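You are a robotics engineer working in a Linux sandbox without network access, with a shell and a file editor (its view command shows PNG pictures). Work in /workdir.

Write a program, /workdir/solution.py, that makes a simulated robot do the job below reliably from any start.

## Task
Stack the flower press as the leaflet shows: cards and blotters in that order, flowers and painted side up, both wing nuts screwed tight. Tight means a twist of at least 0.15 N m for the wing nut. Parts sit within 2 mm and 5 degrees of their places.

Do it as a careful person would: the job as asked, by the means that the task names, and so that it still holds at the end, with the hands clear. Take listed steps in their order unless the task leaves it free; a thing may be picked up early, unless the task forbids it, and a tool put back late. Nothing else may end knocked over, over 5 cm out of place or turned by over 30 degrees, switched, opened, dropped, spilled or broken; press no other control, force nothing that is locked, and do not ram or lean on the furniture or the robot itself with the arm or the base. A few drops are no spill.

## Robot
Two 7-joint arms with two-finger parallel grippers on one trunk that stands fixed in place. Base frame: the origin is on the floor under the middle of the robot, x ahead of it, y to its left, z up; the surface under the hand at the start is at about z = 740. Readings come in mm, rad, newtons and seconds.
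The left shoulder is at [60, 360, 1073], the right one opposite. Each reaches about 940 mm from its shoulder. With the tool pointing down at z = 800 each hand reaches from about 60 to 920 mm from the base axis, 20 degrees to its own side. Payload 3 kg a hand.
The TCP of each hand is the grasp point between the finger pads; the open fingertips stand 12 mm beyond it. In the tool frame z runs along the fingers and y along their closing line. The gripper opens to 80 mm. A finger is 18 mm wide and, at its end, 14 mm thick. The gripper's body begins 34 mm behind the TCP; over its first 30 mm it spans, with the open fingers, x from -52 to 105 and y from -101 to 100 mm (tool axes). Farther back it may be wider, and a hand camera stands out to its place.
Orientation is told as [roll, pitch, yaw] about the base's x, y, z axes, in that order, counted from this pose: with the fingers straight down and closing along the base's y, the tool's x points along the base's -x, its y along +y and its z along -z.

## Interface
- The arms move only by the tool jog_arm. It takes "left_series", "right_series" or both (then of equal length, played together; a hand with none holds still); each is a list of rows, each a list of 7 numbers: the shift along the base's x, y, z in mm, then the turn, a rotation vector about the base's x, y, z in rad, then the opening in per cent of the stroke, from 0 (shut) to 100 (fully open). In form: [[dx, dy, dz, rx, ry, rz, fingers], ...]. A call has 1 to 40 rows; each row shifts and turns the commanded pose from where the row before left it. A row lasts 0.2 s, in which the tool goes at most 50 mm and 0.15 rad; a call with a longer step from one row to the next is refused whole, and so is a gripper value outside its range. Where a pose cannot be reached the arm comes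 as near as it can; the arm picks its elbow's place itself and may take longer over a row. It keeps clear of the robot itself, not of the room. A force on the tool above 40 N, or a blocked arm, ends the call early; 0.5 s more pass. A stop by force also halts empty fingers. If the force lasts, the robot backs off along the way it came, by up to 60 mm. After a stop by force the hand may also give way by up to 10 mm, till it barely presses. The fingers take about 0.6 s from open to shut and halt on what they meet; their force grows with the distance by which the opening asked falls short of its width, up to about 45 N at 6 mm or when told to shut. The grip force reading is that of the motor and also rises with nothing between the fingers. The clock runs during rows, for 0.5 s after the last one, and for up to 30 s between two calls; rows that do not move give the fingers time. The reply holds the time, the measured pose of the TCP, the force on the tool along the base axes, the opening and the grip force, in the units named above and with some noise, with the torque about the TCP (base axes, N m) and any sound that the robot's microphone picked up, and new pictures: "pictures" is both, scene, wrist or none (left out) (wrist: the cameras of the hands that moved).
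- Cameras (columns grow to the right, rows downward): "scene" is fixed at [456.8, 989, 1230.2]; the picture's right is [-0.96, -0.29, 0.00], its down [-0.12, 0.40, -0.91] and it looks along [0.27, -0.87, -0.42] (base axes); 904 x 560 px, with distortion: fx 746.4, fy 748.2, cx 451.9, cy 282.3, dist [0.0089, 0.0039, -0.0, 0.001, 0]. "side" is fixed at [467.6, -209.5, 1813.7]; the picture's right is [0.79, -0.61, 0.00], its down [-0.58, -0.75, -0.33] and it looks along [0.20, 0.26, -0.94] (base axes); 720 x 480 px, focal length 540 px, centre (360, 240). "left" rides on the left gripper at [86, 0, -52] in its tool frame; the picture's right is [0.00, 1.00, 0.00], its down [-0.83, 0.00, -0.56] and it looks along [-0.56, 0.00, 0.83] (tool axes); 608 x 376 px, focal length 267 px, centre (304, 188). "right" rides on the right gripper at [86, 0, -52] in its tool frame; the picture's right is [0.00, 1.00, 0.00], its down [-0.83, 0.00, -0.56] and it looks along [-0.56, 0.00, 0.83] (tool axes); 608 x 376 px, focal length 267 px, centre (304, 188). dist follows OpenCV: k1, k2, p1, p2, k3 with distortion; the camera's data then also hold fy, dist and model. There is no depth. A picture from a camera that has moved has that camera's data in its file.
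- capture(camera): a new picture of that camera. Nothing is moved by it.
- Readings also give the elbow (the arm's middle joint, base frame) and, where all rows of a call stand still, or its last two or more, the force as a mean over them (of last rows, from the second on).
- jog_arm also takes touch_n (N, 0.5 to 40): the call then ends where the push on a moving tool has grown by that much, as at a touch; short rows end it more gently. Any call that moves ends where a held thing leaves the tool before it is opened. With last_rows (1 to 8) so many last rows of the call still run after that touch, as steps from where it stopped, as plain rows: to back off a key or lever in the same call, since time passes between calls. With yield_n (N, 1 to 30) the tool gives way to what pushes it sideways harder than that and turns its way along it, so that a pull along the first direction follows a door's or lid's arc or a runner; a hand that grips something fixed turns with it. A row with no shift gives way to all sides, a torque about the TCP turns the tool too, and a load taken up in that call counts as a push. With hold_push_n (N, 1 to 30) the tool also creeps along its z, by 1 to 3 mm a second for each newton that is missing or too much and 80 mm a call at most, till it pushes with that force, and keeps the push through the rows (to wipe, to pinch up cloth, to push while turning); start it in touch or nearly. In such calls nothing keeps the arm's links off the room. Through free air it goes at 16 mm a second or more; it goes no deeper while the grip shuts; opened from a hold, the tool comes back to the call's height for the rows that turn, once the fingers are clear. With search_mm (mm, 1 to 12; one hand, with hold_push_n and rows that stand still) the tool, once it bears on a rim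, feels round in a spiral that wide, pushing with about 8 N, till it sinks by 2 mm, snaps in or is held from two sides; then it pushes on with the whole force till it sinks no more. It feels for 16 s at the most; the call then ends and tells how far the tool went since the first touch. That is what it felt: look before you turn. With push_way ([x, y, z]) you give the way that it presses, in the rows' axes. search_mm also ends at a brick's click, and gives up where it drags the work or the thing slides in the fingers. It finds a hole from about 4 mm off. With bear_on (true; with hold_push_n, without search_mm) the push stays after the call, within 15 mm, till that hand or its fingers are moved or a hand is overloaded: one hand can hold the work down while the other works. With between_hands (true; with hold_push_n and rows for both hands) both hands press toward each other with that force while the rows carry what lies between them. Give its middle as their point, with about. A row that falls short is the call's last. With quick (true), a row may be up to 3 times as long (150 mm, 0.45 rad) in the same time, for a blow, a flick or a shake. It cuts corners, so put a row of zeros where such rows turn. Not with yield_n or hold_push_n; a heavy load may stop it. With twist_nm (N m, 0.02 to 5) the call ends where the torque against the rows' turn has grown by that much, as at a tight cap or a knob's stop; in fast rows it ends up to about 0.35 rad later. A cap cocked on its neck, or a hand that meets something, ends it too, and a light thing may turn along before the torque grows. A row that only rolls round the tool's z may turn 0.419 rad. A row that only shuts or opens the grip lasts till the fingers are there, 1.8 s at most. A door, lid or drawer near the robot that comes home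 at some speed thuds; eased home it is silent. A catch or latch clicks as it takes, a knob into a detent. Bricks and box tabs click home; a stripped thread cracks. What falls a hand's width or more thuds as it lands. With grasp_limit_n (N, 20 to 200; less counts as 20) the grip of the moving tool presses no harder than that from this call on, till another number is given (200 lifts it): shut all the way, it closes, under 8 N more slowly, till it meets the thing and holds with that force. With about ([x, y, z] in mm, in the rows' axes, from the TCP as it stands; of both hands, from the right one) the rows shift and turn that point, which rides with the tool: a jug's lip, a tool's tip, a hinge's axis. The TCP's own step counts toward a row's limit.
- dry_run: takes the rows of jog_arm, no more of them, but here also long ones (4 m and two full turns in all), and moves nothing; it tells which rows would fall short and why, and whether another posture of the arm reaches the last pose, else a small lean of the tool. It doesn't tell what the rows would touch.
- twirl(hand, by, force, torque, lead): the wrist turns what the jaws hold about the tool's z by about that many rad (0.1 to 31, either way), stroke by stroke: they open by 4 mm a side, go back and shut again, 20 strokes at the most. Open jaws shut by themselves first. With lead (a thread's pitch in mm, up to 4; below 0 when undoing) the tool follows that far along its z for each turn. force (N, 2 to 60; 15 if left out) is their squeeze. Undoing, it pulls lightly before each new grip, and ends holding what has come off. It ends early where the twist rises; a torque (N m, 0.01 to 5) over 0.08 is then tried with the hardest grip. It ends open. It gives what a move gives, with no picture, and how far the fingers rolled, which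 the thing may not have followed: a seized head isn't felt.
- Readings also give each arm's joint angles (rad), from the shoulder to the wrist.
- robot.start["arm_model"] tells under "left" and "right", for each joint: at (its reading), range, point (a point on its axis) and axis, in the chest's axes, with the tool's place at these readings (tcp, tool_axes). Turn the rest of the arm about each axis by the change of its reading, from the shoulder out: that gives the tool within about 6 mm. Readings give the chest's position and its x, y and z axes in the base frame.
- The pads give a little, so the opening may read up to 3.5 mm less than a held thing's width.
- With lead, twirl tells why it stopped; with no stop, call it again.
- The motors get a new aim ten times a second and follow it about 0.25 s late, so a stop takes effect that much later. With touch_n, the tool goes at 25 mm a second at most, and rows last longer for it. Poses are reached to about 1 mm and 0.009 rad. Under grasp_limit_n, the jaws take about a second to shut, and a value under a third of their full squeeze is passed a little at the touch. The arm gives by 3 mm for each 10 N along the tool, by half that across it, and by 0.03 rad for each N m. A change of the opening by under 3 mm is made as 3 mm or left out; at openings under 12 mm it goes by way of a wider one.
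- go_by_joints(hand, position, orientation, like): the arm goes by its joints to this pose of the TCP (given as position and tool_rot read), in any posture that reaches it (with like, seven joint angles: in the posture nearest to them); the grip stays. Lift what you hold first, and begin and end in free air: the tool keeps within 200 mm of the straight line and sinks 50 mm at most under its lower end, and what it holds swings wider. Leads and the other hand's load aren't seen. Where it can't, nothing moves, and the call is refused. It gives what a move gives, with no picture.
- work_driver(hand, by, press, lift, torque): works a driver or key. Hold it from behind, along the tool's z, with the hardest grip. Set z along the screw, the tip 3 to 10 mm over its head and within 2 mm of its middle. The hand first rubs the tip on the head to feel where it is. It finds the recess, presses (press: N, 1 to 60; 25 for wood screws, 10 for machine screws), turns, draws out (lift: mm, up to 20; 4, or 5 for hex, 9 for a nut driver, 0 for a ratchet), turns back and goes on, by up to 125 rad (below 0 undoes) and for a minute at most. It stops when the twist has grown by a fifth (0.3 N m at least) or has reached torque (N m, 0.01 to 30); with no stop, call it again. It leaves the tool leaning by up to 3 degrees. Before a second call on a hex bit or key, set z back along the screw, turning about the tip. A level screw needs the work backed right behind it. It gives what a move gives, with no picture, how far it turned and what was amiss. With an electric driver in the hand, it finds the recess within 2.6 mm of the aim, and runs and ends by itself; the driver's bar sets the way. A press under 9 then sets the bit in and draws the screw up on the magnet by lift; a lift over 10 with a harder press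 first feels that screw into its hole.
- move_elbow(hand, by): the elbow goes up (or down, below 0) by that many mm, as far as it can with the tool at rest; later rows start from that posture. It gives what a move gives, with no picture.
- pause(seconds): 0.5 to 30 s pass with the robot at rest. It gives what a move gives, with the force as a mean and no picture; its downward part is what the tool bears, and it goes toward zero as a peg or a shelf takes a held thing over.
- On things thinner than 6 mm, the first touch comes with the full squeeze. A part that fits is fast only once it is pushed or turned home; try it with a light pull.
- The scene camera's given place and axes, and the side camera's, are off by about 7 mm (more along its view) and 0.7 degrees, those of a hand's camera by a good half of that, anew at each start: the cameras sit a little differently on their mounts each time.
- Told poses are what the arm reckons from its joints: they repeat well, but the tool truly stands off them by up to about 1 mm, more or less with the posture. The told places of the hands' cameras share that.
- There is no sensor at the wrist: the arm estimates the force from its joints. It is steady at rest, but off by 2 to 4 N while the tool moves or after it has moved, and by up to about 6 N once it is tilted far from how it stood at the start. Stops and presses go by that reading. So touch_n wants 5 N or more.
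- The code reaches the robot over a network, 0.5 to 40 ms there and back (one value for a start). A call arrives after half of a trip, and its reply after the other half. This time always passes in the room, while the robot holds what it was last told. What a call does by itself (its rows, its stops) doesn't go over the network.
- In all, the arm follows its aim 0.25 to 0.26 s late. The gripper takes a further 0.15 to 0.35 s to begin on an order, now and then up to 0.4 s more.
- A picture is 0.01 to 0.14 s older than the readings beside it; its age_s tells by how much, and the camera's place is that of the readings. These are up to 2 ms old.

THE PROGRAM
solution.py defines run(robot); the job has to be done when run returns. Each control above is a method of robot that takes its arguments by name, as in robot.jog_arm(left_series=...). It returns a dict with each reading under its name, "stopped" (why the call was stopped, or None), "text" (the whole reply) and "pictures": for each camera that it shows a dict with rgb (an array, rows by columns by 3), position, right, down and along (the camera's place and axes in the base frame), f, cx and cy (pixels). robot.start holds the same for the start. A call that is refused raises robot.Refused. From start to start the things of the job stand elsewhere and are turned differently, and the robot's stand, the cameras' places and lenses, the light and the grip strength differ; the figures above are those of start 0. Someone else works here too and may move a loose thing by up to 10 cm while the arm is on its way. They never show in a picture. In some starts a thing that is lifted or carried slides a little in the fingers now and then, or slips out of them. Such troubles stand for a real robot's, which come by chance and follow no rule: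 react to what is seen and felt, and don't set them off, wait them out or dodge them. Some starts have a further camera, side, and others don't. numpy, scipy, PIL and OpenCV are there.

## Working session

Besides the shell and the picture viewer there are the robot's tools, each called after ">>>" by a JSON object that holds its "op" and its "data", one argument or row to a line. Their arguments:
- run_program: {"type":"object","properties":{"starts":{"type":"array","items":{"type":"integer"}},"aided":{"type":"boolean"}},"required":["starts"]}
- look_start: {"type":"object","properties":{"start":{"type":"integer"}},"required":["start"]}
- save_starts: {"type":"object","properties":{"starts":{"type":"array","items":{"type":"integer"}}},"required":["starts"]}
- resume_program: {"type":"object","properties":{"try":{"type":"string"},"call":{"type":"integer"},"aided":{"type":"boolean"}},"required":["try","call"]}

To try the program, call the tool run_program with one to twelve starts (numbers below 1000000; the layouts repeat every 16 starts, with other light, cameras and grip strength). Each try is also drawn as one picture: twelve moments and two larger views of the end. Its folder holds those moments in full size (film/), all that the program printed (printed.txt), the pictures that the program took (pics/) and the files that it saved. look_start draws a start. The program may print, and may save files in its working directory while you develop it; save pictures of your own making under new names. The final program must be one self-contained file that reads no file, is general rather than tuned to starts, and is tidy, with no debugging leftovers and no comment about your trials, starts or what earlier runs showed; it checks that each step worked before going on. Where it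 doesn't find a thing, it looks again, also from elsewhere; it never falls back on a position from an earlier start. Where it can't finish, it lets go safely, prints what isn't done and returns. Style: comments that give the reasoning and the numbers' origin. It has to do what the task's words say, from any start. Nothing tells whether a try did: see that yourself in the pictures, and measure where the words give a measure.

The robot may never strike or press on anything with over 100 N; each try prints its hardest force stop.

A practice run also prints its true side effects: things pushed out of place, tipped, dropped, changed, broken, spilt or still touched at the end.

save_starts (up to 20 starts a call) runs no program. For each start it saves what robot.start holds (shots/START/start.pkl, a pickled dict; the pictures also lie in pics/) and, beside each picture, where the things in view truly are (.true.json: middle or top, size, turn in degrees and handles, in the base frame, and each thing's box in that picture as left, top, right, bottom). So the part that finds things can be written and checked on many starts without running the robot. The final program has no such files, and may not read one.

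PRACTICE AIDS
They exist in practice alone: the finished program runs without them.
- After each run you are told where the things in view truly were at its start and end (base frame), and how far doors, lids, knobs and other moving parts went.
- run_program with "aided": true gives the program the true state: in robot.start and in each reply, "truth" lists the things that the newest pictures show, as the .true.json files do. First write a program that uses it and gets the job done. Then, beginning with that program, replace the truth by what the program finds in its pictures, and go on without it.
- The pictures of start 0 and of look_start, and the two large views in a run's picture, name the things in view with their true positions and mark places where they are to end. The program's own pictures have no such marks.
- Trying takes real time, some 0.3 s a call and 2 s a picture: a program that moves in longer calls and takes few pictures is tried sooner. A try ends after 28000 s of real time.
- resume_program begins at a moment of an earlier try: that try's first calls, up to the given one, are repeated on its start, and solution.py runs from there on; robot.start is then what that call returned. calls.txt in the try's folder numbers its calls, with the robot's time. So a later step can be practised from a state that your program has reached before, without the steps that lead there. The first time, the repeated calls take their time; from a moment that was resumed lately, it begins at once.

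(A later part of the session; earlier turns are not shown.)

```bash
cd /workdir && cat src/e_nuts.py
```

```text
    # ---- the wing nuts

    def may_be_nut(self, spot):
        """Whether a brass-coloured spot is on the table, and not a flower on a sheet."""
        return self.on_table(spot) and not any(
            (abs(into(sheet, spot[:3, 3])[:2]) < (100, 30)).all() for _, sheet in self.sheets)

    def find_nut(self, end):
        """A loose nut's pose, its shape (STANDING or FALLEN), and a view of the table round it."""
        self.nuts.sort(key=lambda nut: apart(nut, self.bolt(end)))
        places = [(*nut[:2, 3], 945) for nut in self.nuts] + list(box((500, 700), (50, 330, -230), (1000,)))
        for x, y, z in places:
            view = self.look_down(self.nearest_arm(pose_at(x, y)), min(x - 10, 760), y, z)
            found = []
            for floor in (TABLE, self.stack_top):  # a nut may have fallen on the top board
                for _, spot in spot_nuts(view, floor):
                    on_press = (abs(into(self.press, spot[:3, 3])[:2]) < (100, 28)).all()
                    if on_press == (floor > TABLE) and self.may_be_nut(spot) and not self.is_fitted(view, spot):
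                        found.append(measure_nut(view, spot))
            found = [fit for fit in found if fit[2] > 0.6]
            self.nuts = [other for other in self.nuts if apart(other, pose_at(x, y)) > 1]
            if found:
                nut, shape, _ = max(found, key=lambda fit: fit[2] - min(apart(fit[0], pose_at(x, y)), 60) / 400)
                self.nuts = [nut] + [other for other in self.nuts if apart(other, nut) > 30]
                return nut, shape, view
        raise Mishap("no loose wing nut is to be seen")

    def is_fitted(self, view, spot):
        """Whether a brass spot is one of the nuts that are on their bolts already."""
        eye = view.eye[:3, 3]
        ray = apply(spot, (0, 0, 9)) - eye
        fitted = (at_height(self.bolt(end), self.stack_top + 10)[:3, 3] for end in self.tight)
        return any(np.linalg.norm(np.cross(ray, nut - eye)) < 18 * np.linalg.norm(ray) for nut in fitted)

    def nut_grasps(self, nut, arms, height=NUT_GRIP, turns=(0,), leans=(0,)):
        """(arm, hand pose) for all grasps of the nut that are in reach and hit nothing."""
        for lean in np.radians(leans):
            for turn in np.radians(turns):
                for arm in sorted(arms, key=lambda arm: arm.stretch(nut)):
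                    ahead = arm.handy(level(nut) @ pose_at(yaw=turn))
                    for hand in (ahead, ahead @ pose_at(yaw=np.pi)):
                        # A leaning hand takes the nut nearer the fingertips, which keeps those off the table.
                        hand = hand @ pose_at(10 * np.sin(lean), z=height + 2 * abs(lean), pitch=lean)
                        if arm.reaches(hand, spare=-12 * abs(lean)) and self.hand_fits(hand):
                            yield arm, hand

    def righting_grasps(self, nut, arms):
        """The same for a fallen nut, taken by its wing tips with the camera leaning down over them."""
        hand = nut @ pose_at(-7.5, z=FALLEN_GRIP + 0.8, pitch=-0.25)
        return [(arm, hand) for arm in sorted(arms, key=lambda arm: arm.stretch(hand))
                if arm.reaches(hand) and self.hand_fits(hand)]

    def perch(self, arm):
        """A hand pose, tipped by 75 degrees, that stands such a nut on the top board; or None.

        Only there is the nut high enough for the hand's body to miss the
        table.  The hand leans sideways to the arm, which lifts the wrist.
        """
        spots = apply(at_height(self.press, self.stack_top), box((0, 20, -20, 40, -40), (0, 14, -14), (0,)))
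        turns = sorted(np.r_[-156:-65:6, 66:127:6], key=lambda turn: abs(turn + 110))  # what the wrist allows
        for turn in np.radians(turns):
            for spot in spots:
                hand = pose_at(*spot, arm.bearing(self.press) + arm.sign * turn)
                hand = hand @ pose_at(6, z=17.5, pitch=np.radians(75))
                if (arm.stretch(hand) < REACH - 15 and self.hand_fits(hand, with_fingers(42))
                        and not self.in_leaflet(apply(hand, (0, 0, WRIST_BACK)), 100)):
                    return hand
        return None

    def room_round(self, nut, views):
        return self.free_room(views, apply(nut, np.r_[circle(22, 0), circle(22, NUT_HEIGHT)]))

    def free_grasp(self, nut, view, opening, grasps):
        """The first of the grasps that leaves room for the open fingers, or (None, None)."""
        room_at = self.room_round(nut, [view])
        return next(((arm, hand) for arm, hand in grasps
                     if nut[2, 3] > TABLE or room_at(finger_points(hand, opening)) > 0), (None, None))

    def stack_hides(self, nut, eye):
        """Whether the stack, or a rim of 12 mm round it, stands between the eye and a nut on the table."""
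        sight = into(at_height(self.press, self.stack_top), np.linspace(eye[:3, 3], apply(nut, (0, 0, 5)), 30))
        return ((abs(sight[:, :2]) < (112, 42)).all(1) & (sight[:, 2] < 0)).any()

    def take_nut(self, arm, nut, shape, hand, opening):
        """Look at the nut from just above the grasp, correct the grasp by that, and grip."""
        self.use(arm)
        arm.opening = 60.0
        self.travel(arm, at_height(hand, TRAVEL_Z))
        if self.hand_fits(shifted(hand, z=36), with_fingers(arm.opening)):
            arm.go(shifted(hand, z=36), 120)
        if not self.stack_hides(nut, arm.pose @ arm.mount):
            seen, overlap = fit_nut(arm.look(), shape, nut)
            if overlap < 0.45 or apart(seen, nut) > 6:
                raise Mishap("the nut is not where it was")
            hand = seen @ np.linalg.inv(nut) @ hand
        arm.opening = opening
        arm.go(shifted(hand, z=18), 60, within=0.3)
        arm.feel(shifted(arm.pose, z=-18), speed=20 if shape is STANDING else 8)
        arm.grip(30)
        if not 8 < arm.width < 37:
            raise Mishap("the fingers missed the nut")

    def fetch_nut(self, nut, shape, view, wanted):
        """Shift a nut by any grasp that can be had, to a place where wanted(pose) gives a grasp."""
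        turns, leans = (0, 15, -15, 90, 30, -30, 75, -75, 45, -45, 60, -60), (0, 8, -8, 16, 22, 28, 32, 36)
        height = NUT_GRIP if shape is STANDING else FALLEN_GRIP
        arm, hand = self.free_grasp(nut, view, 42, self.nut_grasps(nut, self.arms, height, turns, leans))
        if arm is None:
            raise Mishap("there is no room to take the nut")
        # The closing pads swing wings that are a little off into line, and else pinch their tips.
        off = wrap(yaw_of(hand) - yaw_of(nut), np.pi)
        held = nut @ pose_at(yaw=off if abs(off) < 0.93 else 0.0)
        room_at = self.room_round(nut, [view, self.look_down(arm, 540, (nut[1, 3] + self.press[1, 3]) / 2)])

        def moved(pose, move):
            """The pose after the nut's move: a shift by x, y, z and a turn."""
            return shifted(nut, *move[:3]) @ pose_at(yaw=move[3]) @ np.linalg.inv(nut) @ pose

        def fits(move):
            return (room_at(nut[None, :3, 3] + move[:3]) > 38
                    and arm.reaches(moved(hand, move)) and self.hand_fits(moved(hand, move))
                    and all(any(wanted(moved(held, move + (x, y, 0, yaw))))
                            for x, y, yaw in box((-8, 8), (-8, 8), (-0.3, 0.3))))

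        steps = np.arange(-300, 301, 15.0)
        moves = np.insert(box(steps, steps, (0, 0.8, -0.8)), 2, TABLE - nut[2, 3], axis=1)
        move = next(filter(fits, sorted(moves, key=lambda move: np.hypot(*move[:2]) + 150 * abs(move[3]))), None)
        if move is None:
            raise Mishap("there is no free place for the nut")
        self.take_nut(arm, nut, shape, hand, 42.0)
        hand, way = arm.pose, np.linspace(0, move, 20)
        # Where nothing is in the way it skims the table, so that a slip leaves it standing.
        skim = room_at(nut[:3, 3] + way[:, :3]) > 25 and all(self.hand_fits(moved(hand, step)) for step in way)
        high, there = hand[2, 3] + 5 if skim else TRAVEL_Z, moved(hand, move)
        arm.go(at_height(hand, high), 60)
        arm.go(at_height(there, high), 80)
        arm.go(shifted(there, z=5), 60)
        arm.feel(there, speed=8)
        arm.open(NUT_OPENING)
        arm.rise()
        self.nuts[0] = there

    def right_nut(self, arm, nut, hand):
        """Stand a fallen nut on the top board.

        The hand turns it back to 20 or 25 degrees from upright; it settles on its flange from up to 45.
        """
        there = self.perch(arm)
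        self.take_nut(arm, nut, FALLEN, hand, 42.0)
        arm.rise(880, 60)
        arm.go(at_height(there, 880), 120)
        arm.go(shifted(there, z=12), 60, within=0.8)
        arm.feel(shifted(there, z=-3), speed=6, force=5)
        arm.open(42)
        arm.rise(880)
        self.nuts[0] = there

    def fit_wing_nut(self, end):
        arm = self.nearest_arm(self.bolt(end))
        self.measure_press(arm)
        nut = self.nut_on_bolt(arm, end) if self.lost else None
        if nut is None:
            self.turned = 0.0
            arm = self.bring_nut(end)
            nut = self.nut_on_bolt(arm, end)
        if nut is None:
            raise Mishap("the nut has not stayed on the bolt")
        self.screw_down(arm, nut)

    def bring_nut(self, end):
        """Take a loose nut and start it on the bolt.  Gives the arm that did it."""
        bolt = self.bolt(end)
        arms = [arm for arm in self.arms if arm.stretch(bolt) < REACH - 20] or [self.nearest_arm(bolt)]
        for _ in range(6):
            nut, shape, view = self.find_nut(end)
            if shape is STANDING:
                wanted = partial(self.nut_grasps, arms=arms)
            else:
                able = [arm for arm in self.arms if self.perch(arm) is not None]
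                wanted = partial(self.righting_grasps, arms=able)
            arm, hand = self.free_grasp(nut, view, 24 if shape is STANDING else 42, wanted(nut))
            if arm is None:
                self.fetch_nut(nut, shape, view, wanted)
            elif shape is FALLEN:
                self.right_nut(arm, nut, hand)
            else:
                break
        else:
            raise Mishap("the nut can't be taken squarely")
        self.take_nut(arm, nut, STANDING, hand, 24.0)
        taken, self.lost = arm.pose, True
        try:
            self.start_nut(arm, end)
        except Mishap:
            if arm.opening == 0 and arm.width > 2:  # still in hand: back to where it stood
                self.travel(arm, at_height(taken, TRAVEL_Z), 150)
                arm.go(shifted(taken, z=12), 80)
                arm.feel(taken)
                arm.open(NUT_OPENING)
            self.nuts[0] = arm.pose
            raise
        del self.nuts[0]
        return arm

    def start_nut(self, arm, end):
        """Set the nut in hand on the bolt's tip and give it its first half turn."""
        # From this yaw both wrists can turn half round; the look is across the arm, so it needs no more reach.
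        over = pose_at(*self.bolt(end)[:3, 3], arm.bearing(self.bolt(end)) + np.pi / 2)
        arm.rise(speed=60)
        self.travel(arm, at_height(over, TRAVEL_Z) @ pose_at(-arm.mount[0, 3] - 22), 150)
        view = arm.look()
        top, quality = fit_outline(view, board_outline(TOP), at_height(self.press, self.stack_top), LYING)
        if quality < 0.55 or apart(top, self.press) > 6:
            raise Mishap("the press is not where it was")
        hole = level(top, BOLT_TOP) @ pose_at(end * BOLT_X)
        tip = scan_bolt(view, hole, 7, 1.0, 1.0)
        over[:3, 3] = (hole[:3, 3] + tip) / 2
        # The jaws centre the nut sideways, so it is likelier to be off along the wings.
        for x, y in ((0, 0), (1.4, 0), (-1.4, 0), (0, 1.3), (0, -1.3), (2.8, 0), (-2.8, 0),
                     (1.4, 1.3), (1.4, -1.3), (-1.4, 1.3), (-1.4, -1.3)):
            hand = over @ pose_at(x, y, NUT_GRIP)
            arm.go(shifted(hand, z=6), 60, within=0.3)
            arm.feel(shifted(arm.pose, z=-12.5), speed=6, force=5)
            if hand[2, 3] - arm.pose[2, 3] > 2.4:  # the bore takes the tip 4 mm deep; a miss stays on top
                break
        else:
            raise Mishap("the nut doesn't go on the bolt")
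        self.turn_nut(arm, np.pi, 0.2, push=6)

    def turn_nut(self, arm, angle, step, push, **options):
        """Turn the nut clockwise, pushing down, and let it go.  Says whether it resisted."""
        if push > 10:
            arm.bear_down(push)
        count, start = int(np.ceil(angle / step)), yaw_of(arm.pose)
        stopped = arm.jog([(0, 0, 0, 0, 0, -angle / count)] * count, hold_push_n=push, **options)
        self.turned += (start - yaw_of(arm.pose) + 0.1) % (2 * np.pi) - 0.1
        arm.open(NUT_OPENING)
        if not stopped:  # pushing has left the arm's aim too low, by 0.85 mm for each newton
            arm.jog([(0, 0, 0.85 * push, 0, 0, 0)])
        return "torque" in (stopped or "")

    def nut_on_bolt(self, arm, end):
        """The pose of the nut on this bolt, or None."""
        bolt = self.bolt(end)
        arm.opening = 60.0
        self.travel(arm, pose_at(*bolt[:2, 3], TRAVEL_Z, arm.bearing(bolt) - np.pi / 2) @ pose_at(50))
        nut, overlap = fit_nut(arm.look(), STANDING, at_height(bolt, self.nut_foot), ALL_ROUND[:12])
        return nut if overlap > 0.5 and apart(nut, bolt) < 6 else None

    @property
    def nut_foot(self):
        """A nut catches 6 turns, of 1 mm each, over the finished stack."""
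        return self.stack_top + max(6.0 - self.turned / (2 * np.pi), 0.0)

    def screw_down(self, arm, nut):
        """Run the nut down in half turns and tighten it.

        Nothing holds the press but its friction on the table, about 0.6, so near
        the seat the hand bears down with 23 N, which holds 0.8 N m, and turns
        slowly till the twist has grown by 0.27 N m.  That is the 0.15 N m asked
        for and the reading's scatter of 0.1 N m.  Short strokes follow, and
        three more of them must end the same way.
        """
        middle, wings, stops = arm.bearing(nut), yaw_of(nut), 0
        while self.turned < 18 * np.pi:
            # The wrist turns from 90 degrees left of the bearing to 90 degrees right of it.
            ahead = (wings - middle + np.radians(70)) % np.pi - np.radians(70)
            hand = pose_at(*nut[:2, 3], self.nut_foot + NUT_GRIP, middle + ahead)
            arm.opening = NUT_OPENING
            if apart(arm.pose, hand) > 10:
                arm.go(at_height(hand, TRAVEL_Z))
            else:
                arm.roll_back(hand)
            arm.go(hand, 60, within=0.7)
            near_seat = self.turned > 8.3 * np.pi
            arm.grip(200 if near_seat else 30)
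            if abs(arm.width - 11.2) > 3:
                raise Mishap("the fingers missed the nut's boss")
            angle, step = (0.5, 0.06) if stops else (min(ahead + np.pi / 2, np.pi), 0.08)
            if near_seat:
                resisted = self.turn_nut(arm, angle, step, push=23, twist_nm=0.27)
            else:
                resisted = self.turn_nut(arm, angle, 0.2, push=6)
            stops = stops + 1 if resisted else max(stops - 1, 0)
            if stops == 4:
                arm.rise()
                return
            wings = yaw_of(arm.pose) + 0.08 * resisted  # a tight nut lags behind the soft pads
        raise Trouble("a wing nut turns without getting tight")

    def leave(self):
        """Let go of whatever is held and take both hands away from the table."""
        if self.busy is not None:
            if self.busy.opening == 0:
                self.let_go()
            self.park(self.busy)


def run(robot):
    job = Job(robot)
    try:
        job.run()
        print("The press is stacked and both wing nuts are tight.")
    except (Trouble, Mishap, robot.Refused) as why:
        left = [board.name for board in ORDER[len(job.stack) - 1:]] + ["wing nut"] * (2 - len(job.tight))
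        print(f"Stopped: {why}.  Not done: {', '.join(left)}.")
    try:
        job.leave()
    except (Mishap, robot.Refused) as why:
        print(f"The hand could not be taken away: {why}.")
```

```bash
cd /workdir && sed -n 1,330p src/d_job.py
```

```text
# -------------------------------------------------------------------- the job

NUT_GRIP = 17.0     # the TCP's height over a nut's foot: the pads span the boss and the wings
FALLEN_GRIP = 14.5  # the same for a fallen nut, whose wing tips lie 2 to 6 mm over the table
NUT_OPENING = 48.0  # clears the wings, which span 34 mm
CARRY_Z = 822.0     # a sheet in hand then passes 18 mm over the bolts
# With the bolt's chamfer, a hole may be 1.5 mm off.  One that catches is tried so far across and along.
NUDGES = ((0, 0), (1.1, 0), (-1.1, 0), (0, 1), (0, -1))
TRIES = 7


def on_rails(board, pose):
    return tilt_of(pose) < 0.03 and abs(pose[2, 3] - board.thick - RAILS) < 2


def grasp_of(arm, board, pose, grip):
    """The hand's pose for gripping a board by its long edges, at the place grip along it."""
    # The tips go 5 mm below the underside, so the board may slide a little and still be held.
    return arm.handy(pose) @ grip @ pose_at(z=TIPS - 5 - board.thick)


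def off_the_table(hand, opening):
    """The hand's pose, raised as far as the fingertips need to miss the table."""
    return shifted(hand, z=max(0.0, TABLE + 0.2 - finger_points(hand, opening)[:, 2].min()))


class Job:
    def __init__(self, robot):
        replies = [robot.start]
        self.left, self.right = self.arms = [Arm(robot, replies, side) for side in ("left", "right")]
        self.busy = None      # the arm that is out over the table
        self.table = None     # the outline of the table's top
        self.leaflet = None
        self.press = None     # the base's pose, taken at the height of the bolts' tips
        self.sheets = []      # [board, pose] of the parts still to be stacked
        self.sheet = None     # the one of them that is being laid
        self.nuts = []        # where the loose nuts were seen last, the one being worked on first
        self.stack = [BASE]
        self.held = None      # the pose, in the hand's axes, of the board in hand
        self.home = None      # where the sheet being laid may be put back
        self.lost = False     # whether the part being fitted has been in the hand already
        self.misses = 0       # how often in a row the fingers have missed it
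        self.caught = []      # the ends, as +1 or -1, at which it has caught on a bolt
        self.turned = 0.0     # how far the nut being screwed on has been turned
        self.tight = []       # the bolts, as +1 or -1 along the press, that are done

    def run(self):
        self.survey()
        self.retry("bring the base within reach", self.settle_base)
        for board in ORDER:
            self.lay(board)
        for end in (1, -1):
            self.turned, self.lost = 0.0, False
            self.retry("screw a wing nut on", self.fit_wing_nut, end)
            self.tight.append(end)

    def retry(self, what, step, *arguments):
        for _ in range(TRIES):
            try:
                return step(*arguments)
            except Mishap as why:
                print(f"Trying again to {what}: {why}.")
                self.let_go()
        raise Trouble(f"could not {what}")

    # ---- moving about

    def use(self, arm):
        """Only one hand is over the table at a time; the other waits at its side."""
        if self.busy not in (arm, None):
            self.park(self.busy)
        self.busy = arm

    def park(self, arm):
        self.travel(arm, pose_at(430, 480 * arm.sign, 980, -arm.sign * np.pi / 2))

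    def travel(self, arm, target, speed=220.0, within=3.0):
        """Go to a pose over the table without passing over the parts' tops or the leaflet."""
        low = min(target[2, 3], TRAVEL_Z)
        arm.rise(low)
        # A hand turning with a sheet in it sweeps 150 mm; sideways moves keep that much room.
        if self.leaflet is not None and arm.off(target) > 40:
            for pose in (arm.pose, target):
                over = into(self.leaflet, pose[:3, 3])[0] + 150 - (pose[2, 3] - TABLE) * LEAFLET_LEAN
                if over > 15:
                    arm.go(shifted(pose, *-over * self.leaflet[:2, 0]), speed, within=10)
        arm.go(target, speed, within)

    def let_go(self):
        """After a mishap: set down what may still be held, open and get clear."""
        arm = self.busy
        if arm.opening == 0:
            if arm.width > 5 and arm.pose[2, 3] > TABLE + 30:
                arm.feel(at_height(arm.pose, TABLE + 18), speed=20)
            arm.open(arm.width + 14)
        arm.rise()

    @property
    def stack_top(self):
        # The blotters settle to 2.8 mm.
        return TABLE + sum(2.8 if board.thick == 3 else board.thick for board in self.stack)

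    @property
    def other_sheets(self):
        return [sheet[1] for sheet in self.sheets if sheet is not self.sheet]

    def bolt(self, end):
        return self.press @ pose_at(end * BOLT_X)

    def in_leaflet(self, points, margin):
        """Which points are behind the leaflet's face, or within margin of it."""
        if self.leaflet is None:
            return np.zeros(np.shape(points)[:-1], bool)
        local = into(self.leaflet, points)
        return ((local[..., 0] + margin > local[..., 2] * LEAFLET_LEAN)
                & (abs(local[..., 1]) < LEAFLET_HALF + margin))

    def hand_fits(self, pose, boxes=HAND_BOXES):
        """Whether the hand's boxes stay off the table, the leaflet, the press and the other nuts."""
        points = hand_points(pose)
        press = np.r_[box((-BOLT_X, BOLT_X), (0,), (0, -10, -20, -30, -40)),
                      box(np.linspace(-100, 100, 41), (-30, 30), (self.stack_top - BOLT_TOP,))]
        nuts = [level(nut, TABLE) for nut in self.nuts[1:]]
        nuts += [at_height(self.bolt(end), self.stack_top) for end in self.tight]
        things = [apply(self.press, press)] + [apply(nut, circle(17, NUT_HEIGHT, 8)) for nut in nuts]
        return (points[:, 2].min() > TABLE + 10 and not self.in_leaflet(points, 8).any()
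                and hand_gap(pose, boxes, np.concatenate(things)) > 3)

    def on_table(self, pose, margin=0.0):
        return (cv2.pointPolygonTest(self.table, tuple(map(float, pose[:2, 3])), True) > margin
                and not self.in_leaflet(at_height(pose, TABLE)[:3, 3], 0))

    def nearest_arm(self, pose):
        return min(self.arms, key=lambda arm: arm.stretch(level(pose)))

    # ---- the first look round

    def survey(self):
        for arm in self.arms:
            arm.opening = 80.0
            arm.go(pose_at(500, 50 + 270 * arm.sign, 1050))
        views = [arm.look() for arm in self.arms]
        self.take_stock(views)
        self.park(self.right)
        for arm in self.arms:
            # The sheets in the middle of this arm's range come first, the pale pansy last.
            sheets = sorted(self.sheets, key=lambda sheet: abs(arm.stretch(sheet[1]) - 600)
                            + 300 * (sheet[0] is PANSY))
            if not any(self.calibrate_camera(arm, *sheet) for sheet in sheets[:4]):
                raise Trouble(f"could not calibrate the {arm.side} camera")
        # The fingers hide the back of the table from the first two places, so the hand
        # now leans forward.  With the cameras true, the first pictures tell more, too.
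        for x, y, lean in ((700, 120, 0.3), (700, 330, 0.3), (660, -100, 0.3), (450, 100, 0), (450, 480, 0)):
            views.append(self.look_down(self.nearest_arm(pose_at(x, y + 20)), x, y, lean=lean))
            self.take_stock(views)
            if self.leaflet is None:
                self.leaflet = spot_leaflet(views[-1], [pose for board, pose in self.sheets if board is TOP])
            if len(self.sheets) == len(ORDER) and self.leaflet is not None:
                break
        if self.press is None:
            raise Trouble("could not find the base")
        for _, spot in sorted((spot for view in views for spot in spot_nuts(view)), key=lambda spot: -spot[0]):
            if len(self.nuts) < 2 and self.may_be_nut(spot) and all(apart(spot, nut) > 25 for nut in self.nuts):
                self.nuts.append(spot)

    def look_down(self, arm, x, y, z=1030.0, lean=0.0):
        self.use(arm)
        arm.opening = 80.0
        self.travel(arm, arm.pulled_in(pose_at(x, y, z, pitch=-lean)))
        return arm.look()

    def take_stock(self, views):
        plan = whole_table()
        bare = self.bare_table(views, plan)
        _, labels, stats, _ = cv2.connectedComponentsWithStats(bare)
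        top = labels == 1 + stats[1:, cv2.CC_STAT_AREA].argmax()
        self.table = cv2.convexHull(plan.xy[top].astype(np.float32))

        def best(board, count):
            spots = [(score, view, pose) for view in views
                     for score, pose in spot_boards(view, board, RAILS + board.thick, plan)
                     if score > 0.47 and self.on_table(pose, 10)]
            kept = []
            for _, view, pose in sorted(spots, key=lambda spot: -spot[0]):
                if all((abs(into(other, pose[:3, 3])[:2]) > (150, 45)).any() for _, other in kept):
                    kept.append((view, pose))
            return kept[:count]

        self.sheets = [[board, pose] for board in (PANSY, FERN, DAISY, TOP) for _, pose in best(board, 1)]
        wood = best(CARD, 5)
        if wood:
            wood.sort(key=lambda spot: redness(*spot))
            self.press = level(wood[0][1], BOLT_TOP)
            self.sheets += [[CARD, pose] for _, pose in wood[1:]]

    def bare_table(self, views, plan, ignore=None):
        """1 where a view shows the bare table top and no view shows anything else.

        What lies within the hull of the points ignore counts as bare.
        """
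        seen = []
        for view in views:
            image = view.likeness("table")
            if ignore is not None:
                fill(image, view.project(ignore), 1)
            seen.append(plan.of(view, image, TABLE, unseen=0.5))
        bare = np.uint8((np.max(seen, 0) > 0.6) & (np.min(seen, 0) > 0.3))
        return cv2.morphologyEx(bare, cv2.MORPH_CLOSE, np.ones((3, 3)))  # drops specks

    def calibrate_camera(self, arm, board, guess):
        """Look at one sheet from five poses; says whether the views agree.

        Turning the hand shows where the camera sits, changing the height shows
        how it is tilted, and shifting sideways shows how it is turned.
        """
        self.use(arm)
        guess, told, views, poses = arm.handy(guess), arm.mount, [], []
        across = arm.sign * np.pi / 2  # turned by this, the camera is between the sheet and the robot
        for x, z, yaw in ((-40, 880, 0), (-15, 815, 0), (-50, 850, across), (50, 850, across),
                          (20, 835, 2 * across)):
            hands = (level(guess, z) @ pose_at(x, yaw=share * yaw) for share in (1, 0.85, 0.7))
            hand = next(filter(arm.reaches, hands), None)
            if hand is None:
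                continue
            self.travel(arm, hand)
            views.append(arm.look())
            spots = spot_boards(views[-1], board, RAILS + board.thick, around(guess),
                                yaw_of(guess) + np.radians(np.arange(-12, 13, 2)))
            spots = [pose for _, pose in spots if apart(pose, guess) < 35]
            if not spots:
                return False
            poses.append(fit_outline(views[-1], board_outline(board), spots[0],
                                     np.array([4, 4, 6, 0.03, 0.015, 0.015]), (16, 10, 6, 3, 2))[0])
            if len(poses) == 1:
                guess = poses[0]
        if len(views) > 3 and calibrate(arm, views, board, poses):
            return True
        arm.mount = told
        return False

    # ---- finding a board again

    def stand_off(self, arm):
        """The TCP's place along a board that brings the camera 15 mm short of the hole.

        So it sees the hole, and a bolt through it, even with the board in hand.
        """
        return pose_at(-BOLT_X - 15 - arm.mount[0, 3])

    def inspect(self, arm, board, guess, measure=measure_board):
        """Measure a board from straight above.  Gives its pose, or None."""
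        self.use(arm)
        arm.opening = board.width + 14
        for _ in range(3):
            guess = arm.handy(guess)
            self.travel(arm, arm.pulled_in(level(guess, TRAVEL_Z) @ self.stand_off(arm)))
            pose = measure(arm.look(), board, guess)
            if pose is None or (apart(pose, guess) < 6 and abs(wrap(yaw_of(pose) - yaw_of(guess))) < 0.06):
                break
            guess = pose
        return pose

    def sightings(self, arm, board, near, heights):
        """Rough poses of a board as seen from high up, first round the place near, then all over."""
        x, y = near[:2, 3]
        for eye_x, eye_y in ((x - 70, y), (500, 50 + 250 * arm.sign), (600, 50), (500, 50 - 250 * arm.sign)):
            eye = pose_at(eye_x, eye_y, 1000)
            view = self.look_down(arm if arm.stretch(eye) < REACH + 60 else self.nearest_arm(eye), *eye[:3, 3])
            spots = [(score - apart(pose, near) / 600, pose) for z in heights
                     for score, pose in spot_boards(view, board, z, Plan(eye_x + 120, eye_y, 300, 400, 3.0))
                     if self.on_table(pose, -20)]
            tried = []
            for _, guess in sorted(spots, key=lambda spot: -spot[0]):
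                if len(tried) < 3 and all(apart(guess, other) > 30 for other in tried):
                    tried.append(guess)
                    yield guess

    def search(self, arm, board, near):
        """Look for a loose sheet; it may lie on the table, on a rest or on the press."""
        for guess in self.sightings(arm, board, near, (745, 765, 790)):
            pose = self.inspect(self.arm_for(board, guess), board, guess)
            if pose is not None and self.is_loose(pose):
                return pose
        raise Mishap(f"the {board.name} is not to be seen")

    def measure_press(self, arm):
        """Find the press with this arm's own camera, from where it will lay a sheet.

        The arm's own errors are then the same in measuring and in laying.
        """
        top, was = self.stack[-1], at_height(self.press, self.stack_top)
        for guess in chain([was], self.sightings(arm, top, was, [self.stack_top])):
            # Nobody moves a thing by more than 100 mm.
            pose = self.inspect(arm, top, guess, measure_stack) if apart(guess, was) < 150 else None
            if pose is not None:
                self.press = facing(level(pose, BOLT_TOP), yaw_of(was))
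                return
        raise Mishap("the press is not to be seen")

    # ---- taking and putting down boards

    def take_board(self, arm, board, pose, grip):
        grasp = off_the_table(grasp_of(arm, board, pose, grip), board.width + 14)
        if board is BASE:  # high enough for the camera to pass over the bolt
            grasp = level(grasp, TABLE + 18)
        arm.go(shifted(grasp, z=24), 120, within=0.8)
        arm.feel(grasp, speed=20)
        arm.grip(20)  # the lightest grip, so that a card doesn't buckle
        if abs(arm.width - board.width + 0.6) > 3:
            raise Mishap(f"the fingers missed the {board.name}")
        pose = arm.handy(pose)
        centred = pose @ pose_at(y=into(pose, arm.pose[:3, 3])[1])  # by the closing jaws
        self.held = np.linalg.inv(arm.pose) @ centred

    def put_board(self, arm, board, place):
        """Put the board in hand down at the pose place."""
        hand = arm.handy(place) @ np.linalg.inv(self.held)
        self.travel(arm, at_height(hand, max(arm.pose[2, 3], hand[2, 3] + 10)), 120)
        arm.go(shifted(hand, z=8), 80)
        arm.feel(shifted(hand, z=0.5))
        arm.open(board.width + 14)
        arm.rise()

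    def draw_in(self, arm, board, pose):
        """Slide a sheet that is out of reach nearer along its rails.

        It is gripped by its nearer end, which juts out over the rails, and
        the hand leans outward, which gains 3 mm of reach for each degree.
        """
        pose = arm.handy(level(pose))
```

```bash
cd /workdir && sed -n 331,600p src/d_job.py
```

```text
        side = np.sign(np.sin(arm.bearing(pose) - yaw_of(pose)))  # the far edge, along its y
        inward, opening = -side * pose[:3, 1], board.width + 14
        end = min((pose @ pose_at(x, z=-board.thick / 2) for x in (-BOLT_X, BOLT_X)), key=arm.stretch)
        for lean in np.radians(np.arange(13)):
            hand = end @ pose_at(roll=side * lean) @ pose_at(z=TIPS - 5 - board.thick / 2)
            hand = hand @ pose_at(z=max(0.0, TABLE + 2 - finger_points(hand, opening)[:, 2].min()))
            if arm.reaches(hand):
                break
        if not (arm.reaches(hand, spare=-10) and self.hand_fits(hand)):
            raise Trouble(f"the {board.name} is out of reach")
        pull = 20.0
        while arm.stretch(shifted(pose, *pull * inward)) > REACH - 15:
            pull += 5
        arm.opening = opening
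        self.travel(arm, at_height(hand, TRAVEL_Z))
        arm.go(hand @ pose_at(z=24), 120, within=1.5)
        arm.feel(hand, speed=20)
        arm.grip(20)
        arm.feel(shifted(arm.pose, *pull * inward), speed=25, force=10)
        arm.open(opening)
        arm.rise()
        return shifted(pose, *pull * inward)

    # ---- the base

    def free_room(self, views, ignore):
        """A function that tells how far points are from anything but bare table."""
        plan = whole_table()
        bare = self.bare_table(views, plan, ignore)
        for pose in self.other_sheets:
            fill(bare, plan.index(apply(pose, box((-100, 100), (-28, 28), (0,)))), 0)
        bare[self.in_leaflet(np.dstack([plan.xy, np.full(bare.shape, TABLE)]), 0)] = 0
        room = cv2.distanceTransform(bare, cv2.DIST_L2, 5) * plan.cell

        def room_at(points):
            flat = plan.index(points).reshape(-1, points.shape[-2], 2)
            return sample(room, flat, outside=0.0).min(1).reshape(points.shape[:-2])
        return room_at

    def workable(self, press):
        """Whether both hands can lay sheets here, and a hand can spin on each bolt."""
        press = level(press, TABLE + 25)
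        bolts = [press @ pose_at(end * BOLT_X) for end in (1, -1)]
        return (all(arm.stretch(press) < REACH - 14 for arm in self.arms)
                and all(self.nearest_arm(bolt).stretch(bolt) < REACH - 20 for bolt in bolts)
                and not any(self.in_leaflet(at_height(bolt, BOLT_TOP + 35)[:3, 3], 130) for bolt in bolts))

    def settle_base(self):
        """Leave the base where it is if that will do; else shift it as little as will."""
        for _ in range(4):
            arm = self.nearest_arm(self.press)
            self.measure_press(arm)
            view = self.look_down(arm, self.press[0, 3] - 130, self.press[1, 3])
            base = apply(at_height(self.press, TABLE), box((-108, 108), (-38, 38), (0, BASE.thick)))
            site = self.choose_site(self.free_room([view], base))
            if site is None:
                return
            self.measure_press(arm)
            self.take_board(arm, BASE, at_height(self.press, self.stack_top), pose_at())
            arm.go(shifted(arm.pose, z=24), 60)  # clear of the nuts
            hand = facing(at_height(site, self.stack_top), yaw_of(arm.pose)) @ np.linalg.inv(self.held)
            arm.go(shifted(hand, z=24), 80)
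            self.press = site
            arm.go(shifted(hand, z=8), 60)
            arm.feel(hand)
            arm.open(BASE.width + 14)
            arm.rise()
        raise Trouble("found no good place for the base")

    def choose_site(self, room_at):
        """The nearest workable place with bare table round it; None if the base may stay."""
        rim = box(np.linspace(-100, 100, 11), (-30, 0, 30), (0,))
        fingers = box((-20, 0, 20), (-48, 48), (0,))
        if self.workable(self.press) and not any(
                (abs(into(self.press, nut[:3, 3])[:2]) < (40, 66)).all() for nut in self.nuts):
            return None
        steps = np.arange(-200, 201, 10.0)
        moves = sorted(box(steps, steps, np.radians(np.arange(-90, 91, 10))),
                       key=lambda move: np.hypot(*move[:2]) + 90 * abs(move[2]))
        for margin in (16, 8):
            for x, y, turn in moves:
                site = shifted(self.press, x, y) @ pose_at(yaw=turn)
                if (room_at(apply(site, rim)) > margin and room_at(apply(site, fingers)) > 4
                        and all(self.workable(shifted(site, *nudge)) for nudge in ((6, 6), (6, -6)))):
                    return site
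        raise Trouble("found no free place for the base")

    # ---- the sheets

    def lay(self, board):
        choices = [sheet for sheet in self.sheets if sheet[0] is board]
        if not choices:
            arm = self.left if board is CARD else self.right
            choices = [[board, self.retry(f"find the {board.name}", self.search, arm, board,
                                          pose_at(700, 50 + 300 * arm.sign))]]
            self.sheets += choices
        self.sheet = sheet = min(choices, key=lambda sheet: sheet[1][0, 3])
        self.home, self.lost, self.caught = sheet[1], False, []
        self.retry(f"lay the {board.name}", self.try_to_lay, sheet)
        self.sheets = [other for other in self.sheets if other is not sheet]
        self.stack.append(board)

    def is_loose(self, pose):
        """Whether a board is something else than the top of the stack."""
        return apart(pose, self.press) > 3 or pose[2, 3] > self.stack_top + 1.8

    def is_seated(self, arm, board):
        """Whether the sheet is seen on top of the stack, with a bolt through its hole."""
        place = at_height(self.press, self.stack_top + board.thick)
        return self.inspect(arm, board, place, measure_stack) is not None

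    def locate_sheet(self, sheet):
        """Measure the sheet where it was, or wherever it has got to.  Gives the arm over it."""
        board, guess = sheet
        pose = self.inspect(self.arm_for(board, guess), board, guess)
        if pose is None or not self.is_loose(pose):
            pose = self.search(self.busy, board, guess)
        sheet[1] = pose
        return self.busy

    def arm_for(self, board, pose):
        arm = self.left if board is CARD else self.right
        return arm if arm.stretch(level(pose)) < REACH - 10 else self.nearest_arm(pose)

    def free_grips(self, arm, board, pose):
        """The places along a sheet where it can be gripped as it lies, those with most room first."""
        others = self.other_sheets + [at_height(self.press, self.stack_top)]
        found = []
        for grip in [self.stand_off(arm)] + [pose_at(along) for along in (40, -45, 80, -80)]:
            hand = grasp_of(arm, board, pose, grip)
            tips = finger_points(hand, board.width + 14)
            local = np.concatenate([into(other, tips) for other in others])
            depth = ((97, 27) - abs(local[:, :2])).min(1)  # how far a tip is over another board
            # What the tips land on must leave them at least a millimetre of the sheet's edge.
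            short = max(TABLE - tips[:, 2].min(), -local[depth > 0, 2].min(initial=0.0))
            if short < board.thick + 4 and arm.stretch(hand) <= REACH and self.hand_fits(shifted(hand, z=short)):
                found.append((max(depth.max(), 0), grip))
        return [grip for _, grip in sorted(found, key=lambda entry: entry[0])]

    def drag_clear(self, arm, board, pose):
        """Draw a fallen sheet away from what it leans on, with the shut fingertips on top of it.

        They bear on the upper edge of a leaning sheet; lower down they would
        only jam its foot and slide off.  Gives where it should then lie.
        """
        view = self.look_down(arm, pose[0, 3] - 90, pose[1, 3])
        room_at = self.free_room([view], apply(pose, box((-105, 105), (-35, 35), (0, -board.thick))))
        flat = level(pose, TABLE + board.thick)
        rim = apply(flat, box(np.linspace(-97, 97, 9), (-27, 27), (0,)))[:, None]

        def merit(way):
            """In mm: the room round the sheet afterward, how far it goes downhill, and any lack of reach."""
            return (np.minimum(room_at(rim + way), 25).mean() + way @ pose[:3, 2]
                    - max(arm.stretch(shifted(flat, *way)) + 15 - REACH, 0))

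        way = max(circle(50, 0), key=merit)
        uphill = np.interp(pose[2, 1], (-0.2, 0.2), (-18, 18))
        for along, turn in product((0, 40, -40, 70, -70), np.radians((0, 30, -30, 60, -60, 90, -90, 130, -130))):
            start = pose_at(*apply(pose, (along, uphill, 0)) + (0, 0, TIPS), arm.mid_yaw(pose) + turn)
            low = at_height(start, flat[2, 3] + TIPS)
            if all(arm.reaches(hand) and self.hand_fits(hand)
                   for hand in (start, shifted(low, *way / 2), shifted(low, *way))):
                break
        else:
            raise Mishap(f"there is no room to get at the {board.name}")
        arm.opening = 0.0
        self.travel(arm, at_height(start, TRAVEL_Z))
        arm.go(shifted(start, z=18), 80)
        arm.feel(shifted(low, z=-2))
        arm.jog([(*way / 20, 0, 0, 0)] * 20, hold_push_n=6)
        arm.rise()
        return shifted(flat, *way)

    def recover(self, sheet):
        """Find a sheet that has fallen or slid, and put it back on its rest unless it can be laid from there."""
        board = sheet[0]
        for _ in range(4):
            arm = self.locate_sheet(sheet)
            grips = self.free_grips(arm, *sheet)[self.misses:2]  # each miss rules out the best one
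            if grips:
                break
            sheet[1], self.misses = self.drag_clear(arm, *sheet), 0
        else:
            raise Mishap(f"the {board.name} can't be got at")
        astray = apart(sheet[1], self.home) > 30 and (apart(sheet[1], self.press) < 190 or not on_rails(*sheet))
        if astray or apart(grips[0], self.stand_off(arm)) > 0:
            self.carry(arm, sheet, grips[0], self.put_board, self.home)
            sheet[1] = self.home

    def try_to_lay(self, sheet):
        board = sheet[0]
        if self.lost:
            # The sheet has been in the hand, and may now be on the press or hide it.
            if apart(sheet[1], self.press) < 40 and self.is_seated(self.busy, board):
                return
            self.recover(sheet)
        arm = self.arm_for(board, sheet[1])
        self.measure_press(arm)
        if self.locate_sheet(sheet) is not arm:
            raise Mishap(f"the {board.name} has moved")
        if not arm.reaches(arm.handy(level(sheet[1])) @ self.stand_off(arm)):
            self.home = sheet[1] = self.draw_in(arm, *sheet)
            self.locate_sheet(sheet)
        self.carry(arm, sheet, self.stand_off(arm), self.thread)
        sheet[1] = at_height(self.press, self.stack_top + board.thick)
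        if not self.is_seated(arm, board):
            raise Mishap(f"the {board.name} doesn't lie flat on the stack")

    def carry(self, arm, sheet, grip, step, *arguments):
        """Take the sheet up and do step with it.

        If that fails with the sheet still in hand, it goes back to its rest;
        if it has fallen, it is to be looked for under the hand.
        """
        board, self.lost = sheet[0], True
        self.misses += 1
        self.take_board(arm, *sheet, grip)
        self.misses = 0
        try:
            arm.rise(CARRY_Z, 60)
            try:
                step(arm, board, *arguments)
            except Mishap:
                if arm.opening == 0 and arm.width > board.width - 5:
                    arm.rise(CARRY_Z, 40)
                    self.put_board(arm, board, self.home)
                raise
        except Mishap:
            sheet[1] = level(arm.pose @ self.held, RAILS + board.thick)
            raise

    def thread(self, arm, board):
        """Bring the held sheet's holes over the bolts, lower it down them and let it go."""
        press = arm.handy(self.press)

        def hand_for(underside, nudge=np.eye(4)):
            return at_height(press, underside + board.thick) @ nudge @ np.linalg.inv(self.held)

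        self.travel(arm, at_height(hand_for(BOLT_TOP), CARRY_Z), 150)
        for _ in NUDGES:
            held = measure_held(arm.look(), board, self.held)
            if held is None:
                raise Mishap("it can't be measured in the hand")
            self.held = held
            if tilt_of(self.held) > 0.07:  # to level it, the camera would have to dip onto a bolt
                raise Mishap("it hangs askew in the fingers")
            across, along = NUDGES[len(self.caught) % len(NUDGES)]
            nudge = pose_at(along, across / 2, yaw=across * sum(self.caught[-1:]) / (2 * BOLT_X))
            arm.go(hand_for(BOLT_TOP + 4, nudge), 60, within=0.3)
            touched = arm.feel(shifted(arm.pose, z=-12), speed=8)
            view = arm.look()
            now, _ = fit_outline(view, board_outline(board), view.hand @ self.held,
                                 IN_HAND * (0.1, 1, 1, 1, 1, 1), (22, 14, 8, 4, 2.5, 2))
            # A hole that missed its bolt tips the sheet or pushes it up in the fingers.
            holes = apply(now, [(-BOLT_X, 0, -board.thick), (BOLT_X, 0, -board.thick)])
            if holes[:, 2].max() < BOLT_TOP - (2.5 if touched else 4):
                break
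            self.caught.append(1 if holes[1, 2] > holes[0, 2] else -1)
            arm.go(shifted(arm.pose, z=BOLT_TOP + 8 - holes[:, 2].min()), 40)
        else:
            raise Mishap("its holes don't go over the bolts")
        # The fingers are as far apart as the sheets below are wide, so they stop above them.
        lowest = min(holes[:, 2].min(), arm.pose[2, 3] - TIPS)
        arm.feel(shifted(arm.pose, z=self.stack_top + 1.5 - lowest), speed=22, force=8)
        arm.open(board.width + 10)
        arm.rise()
```

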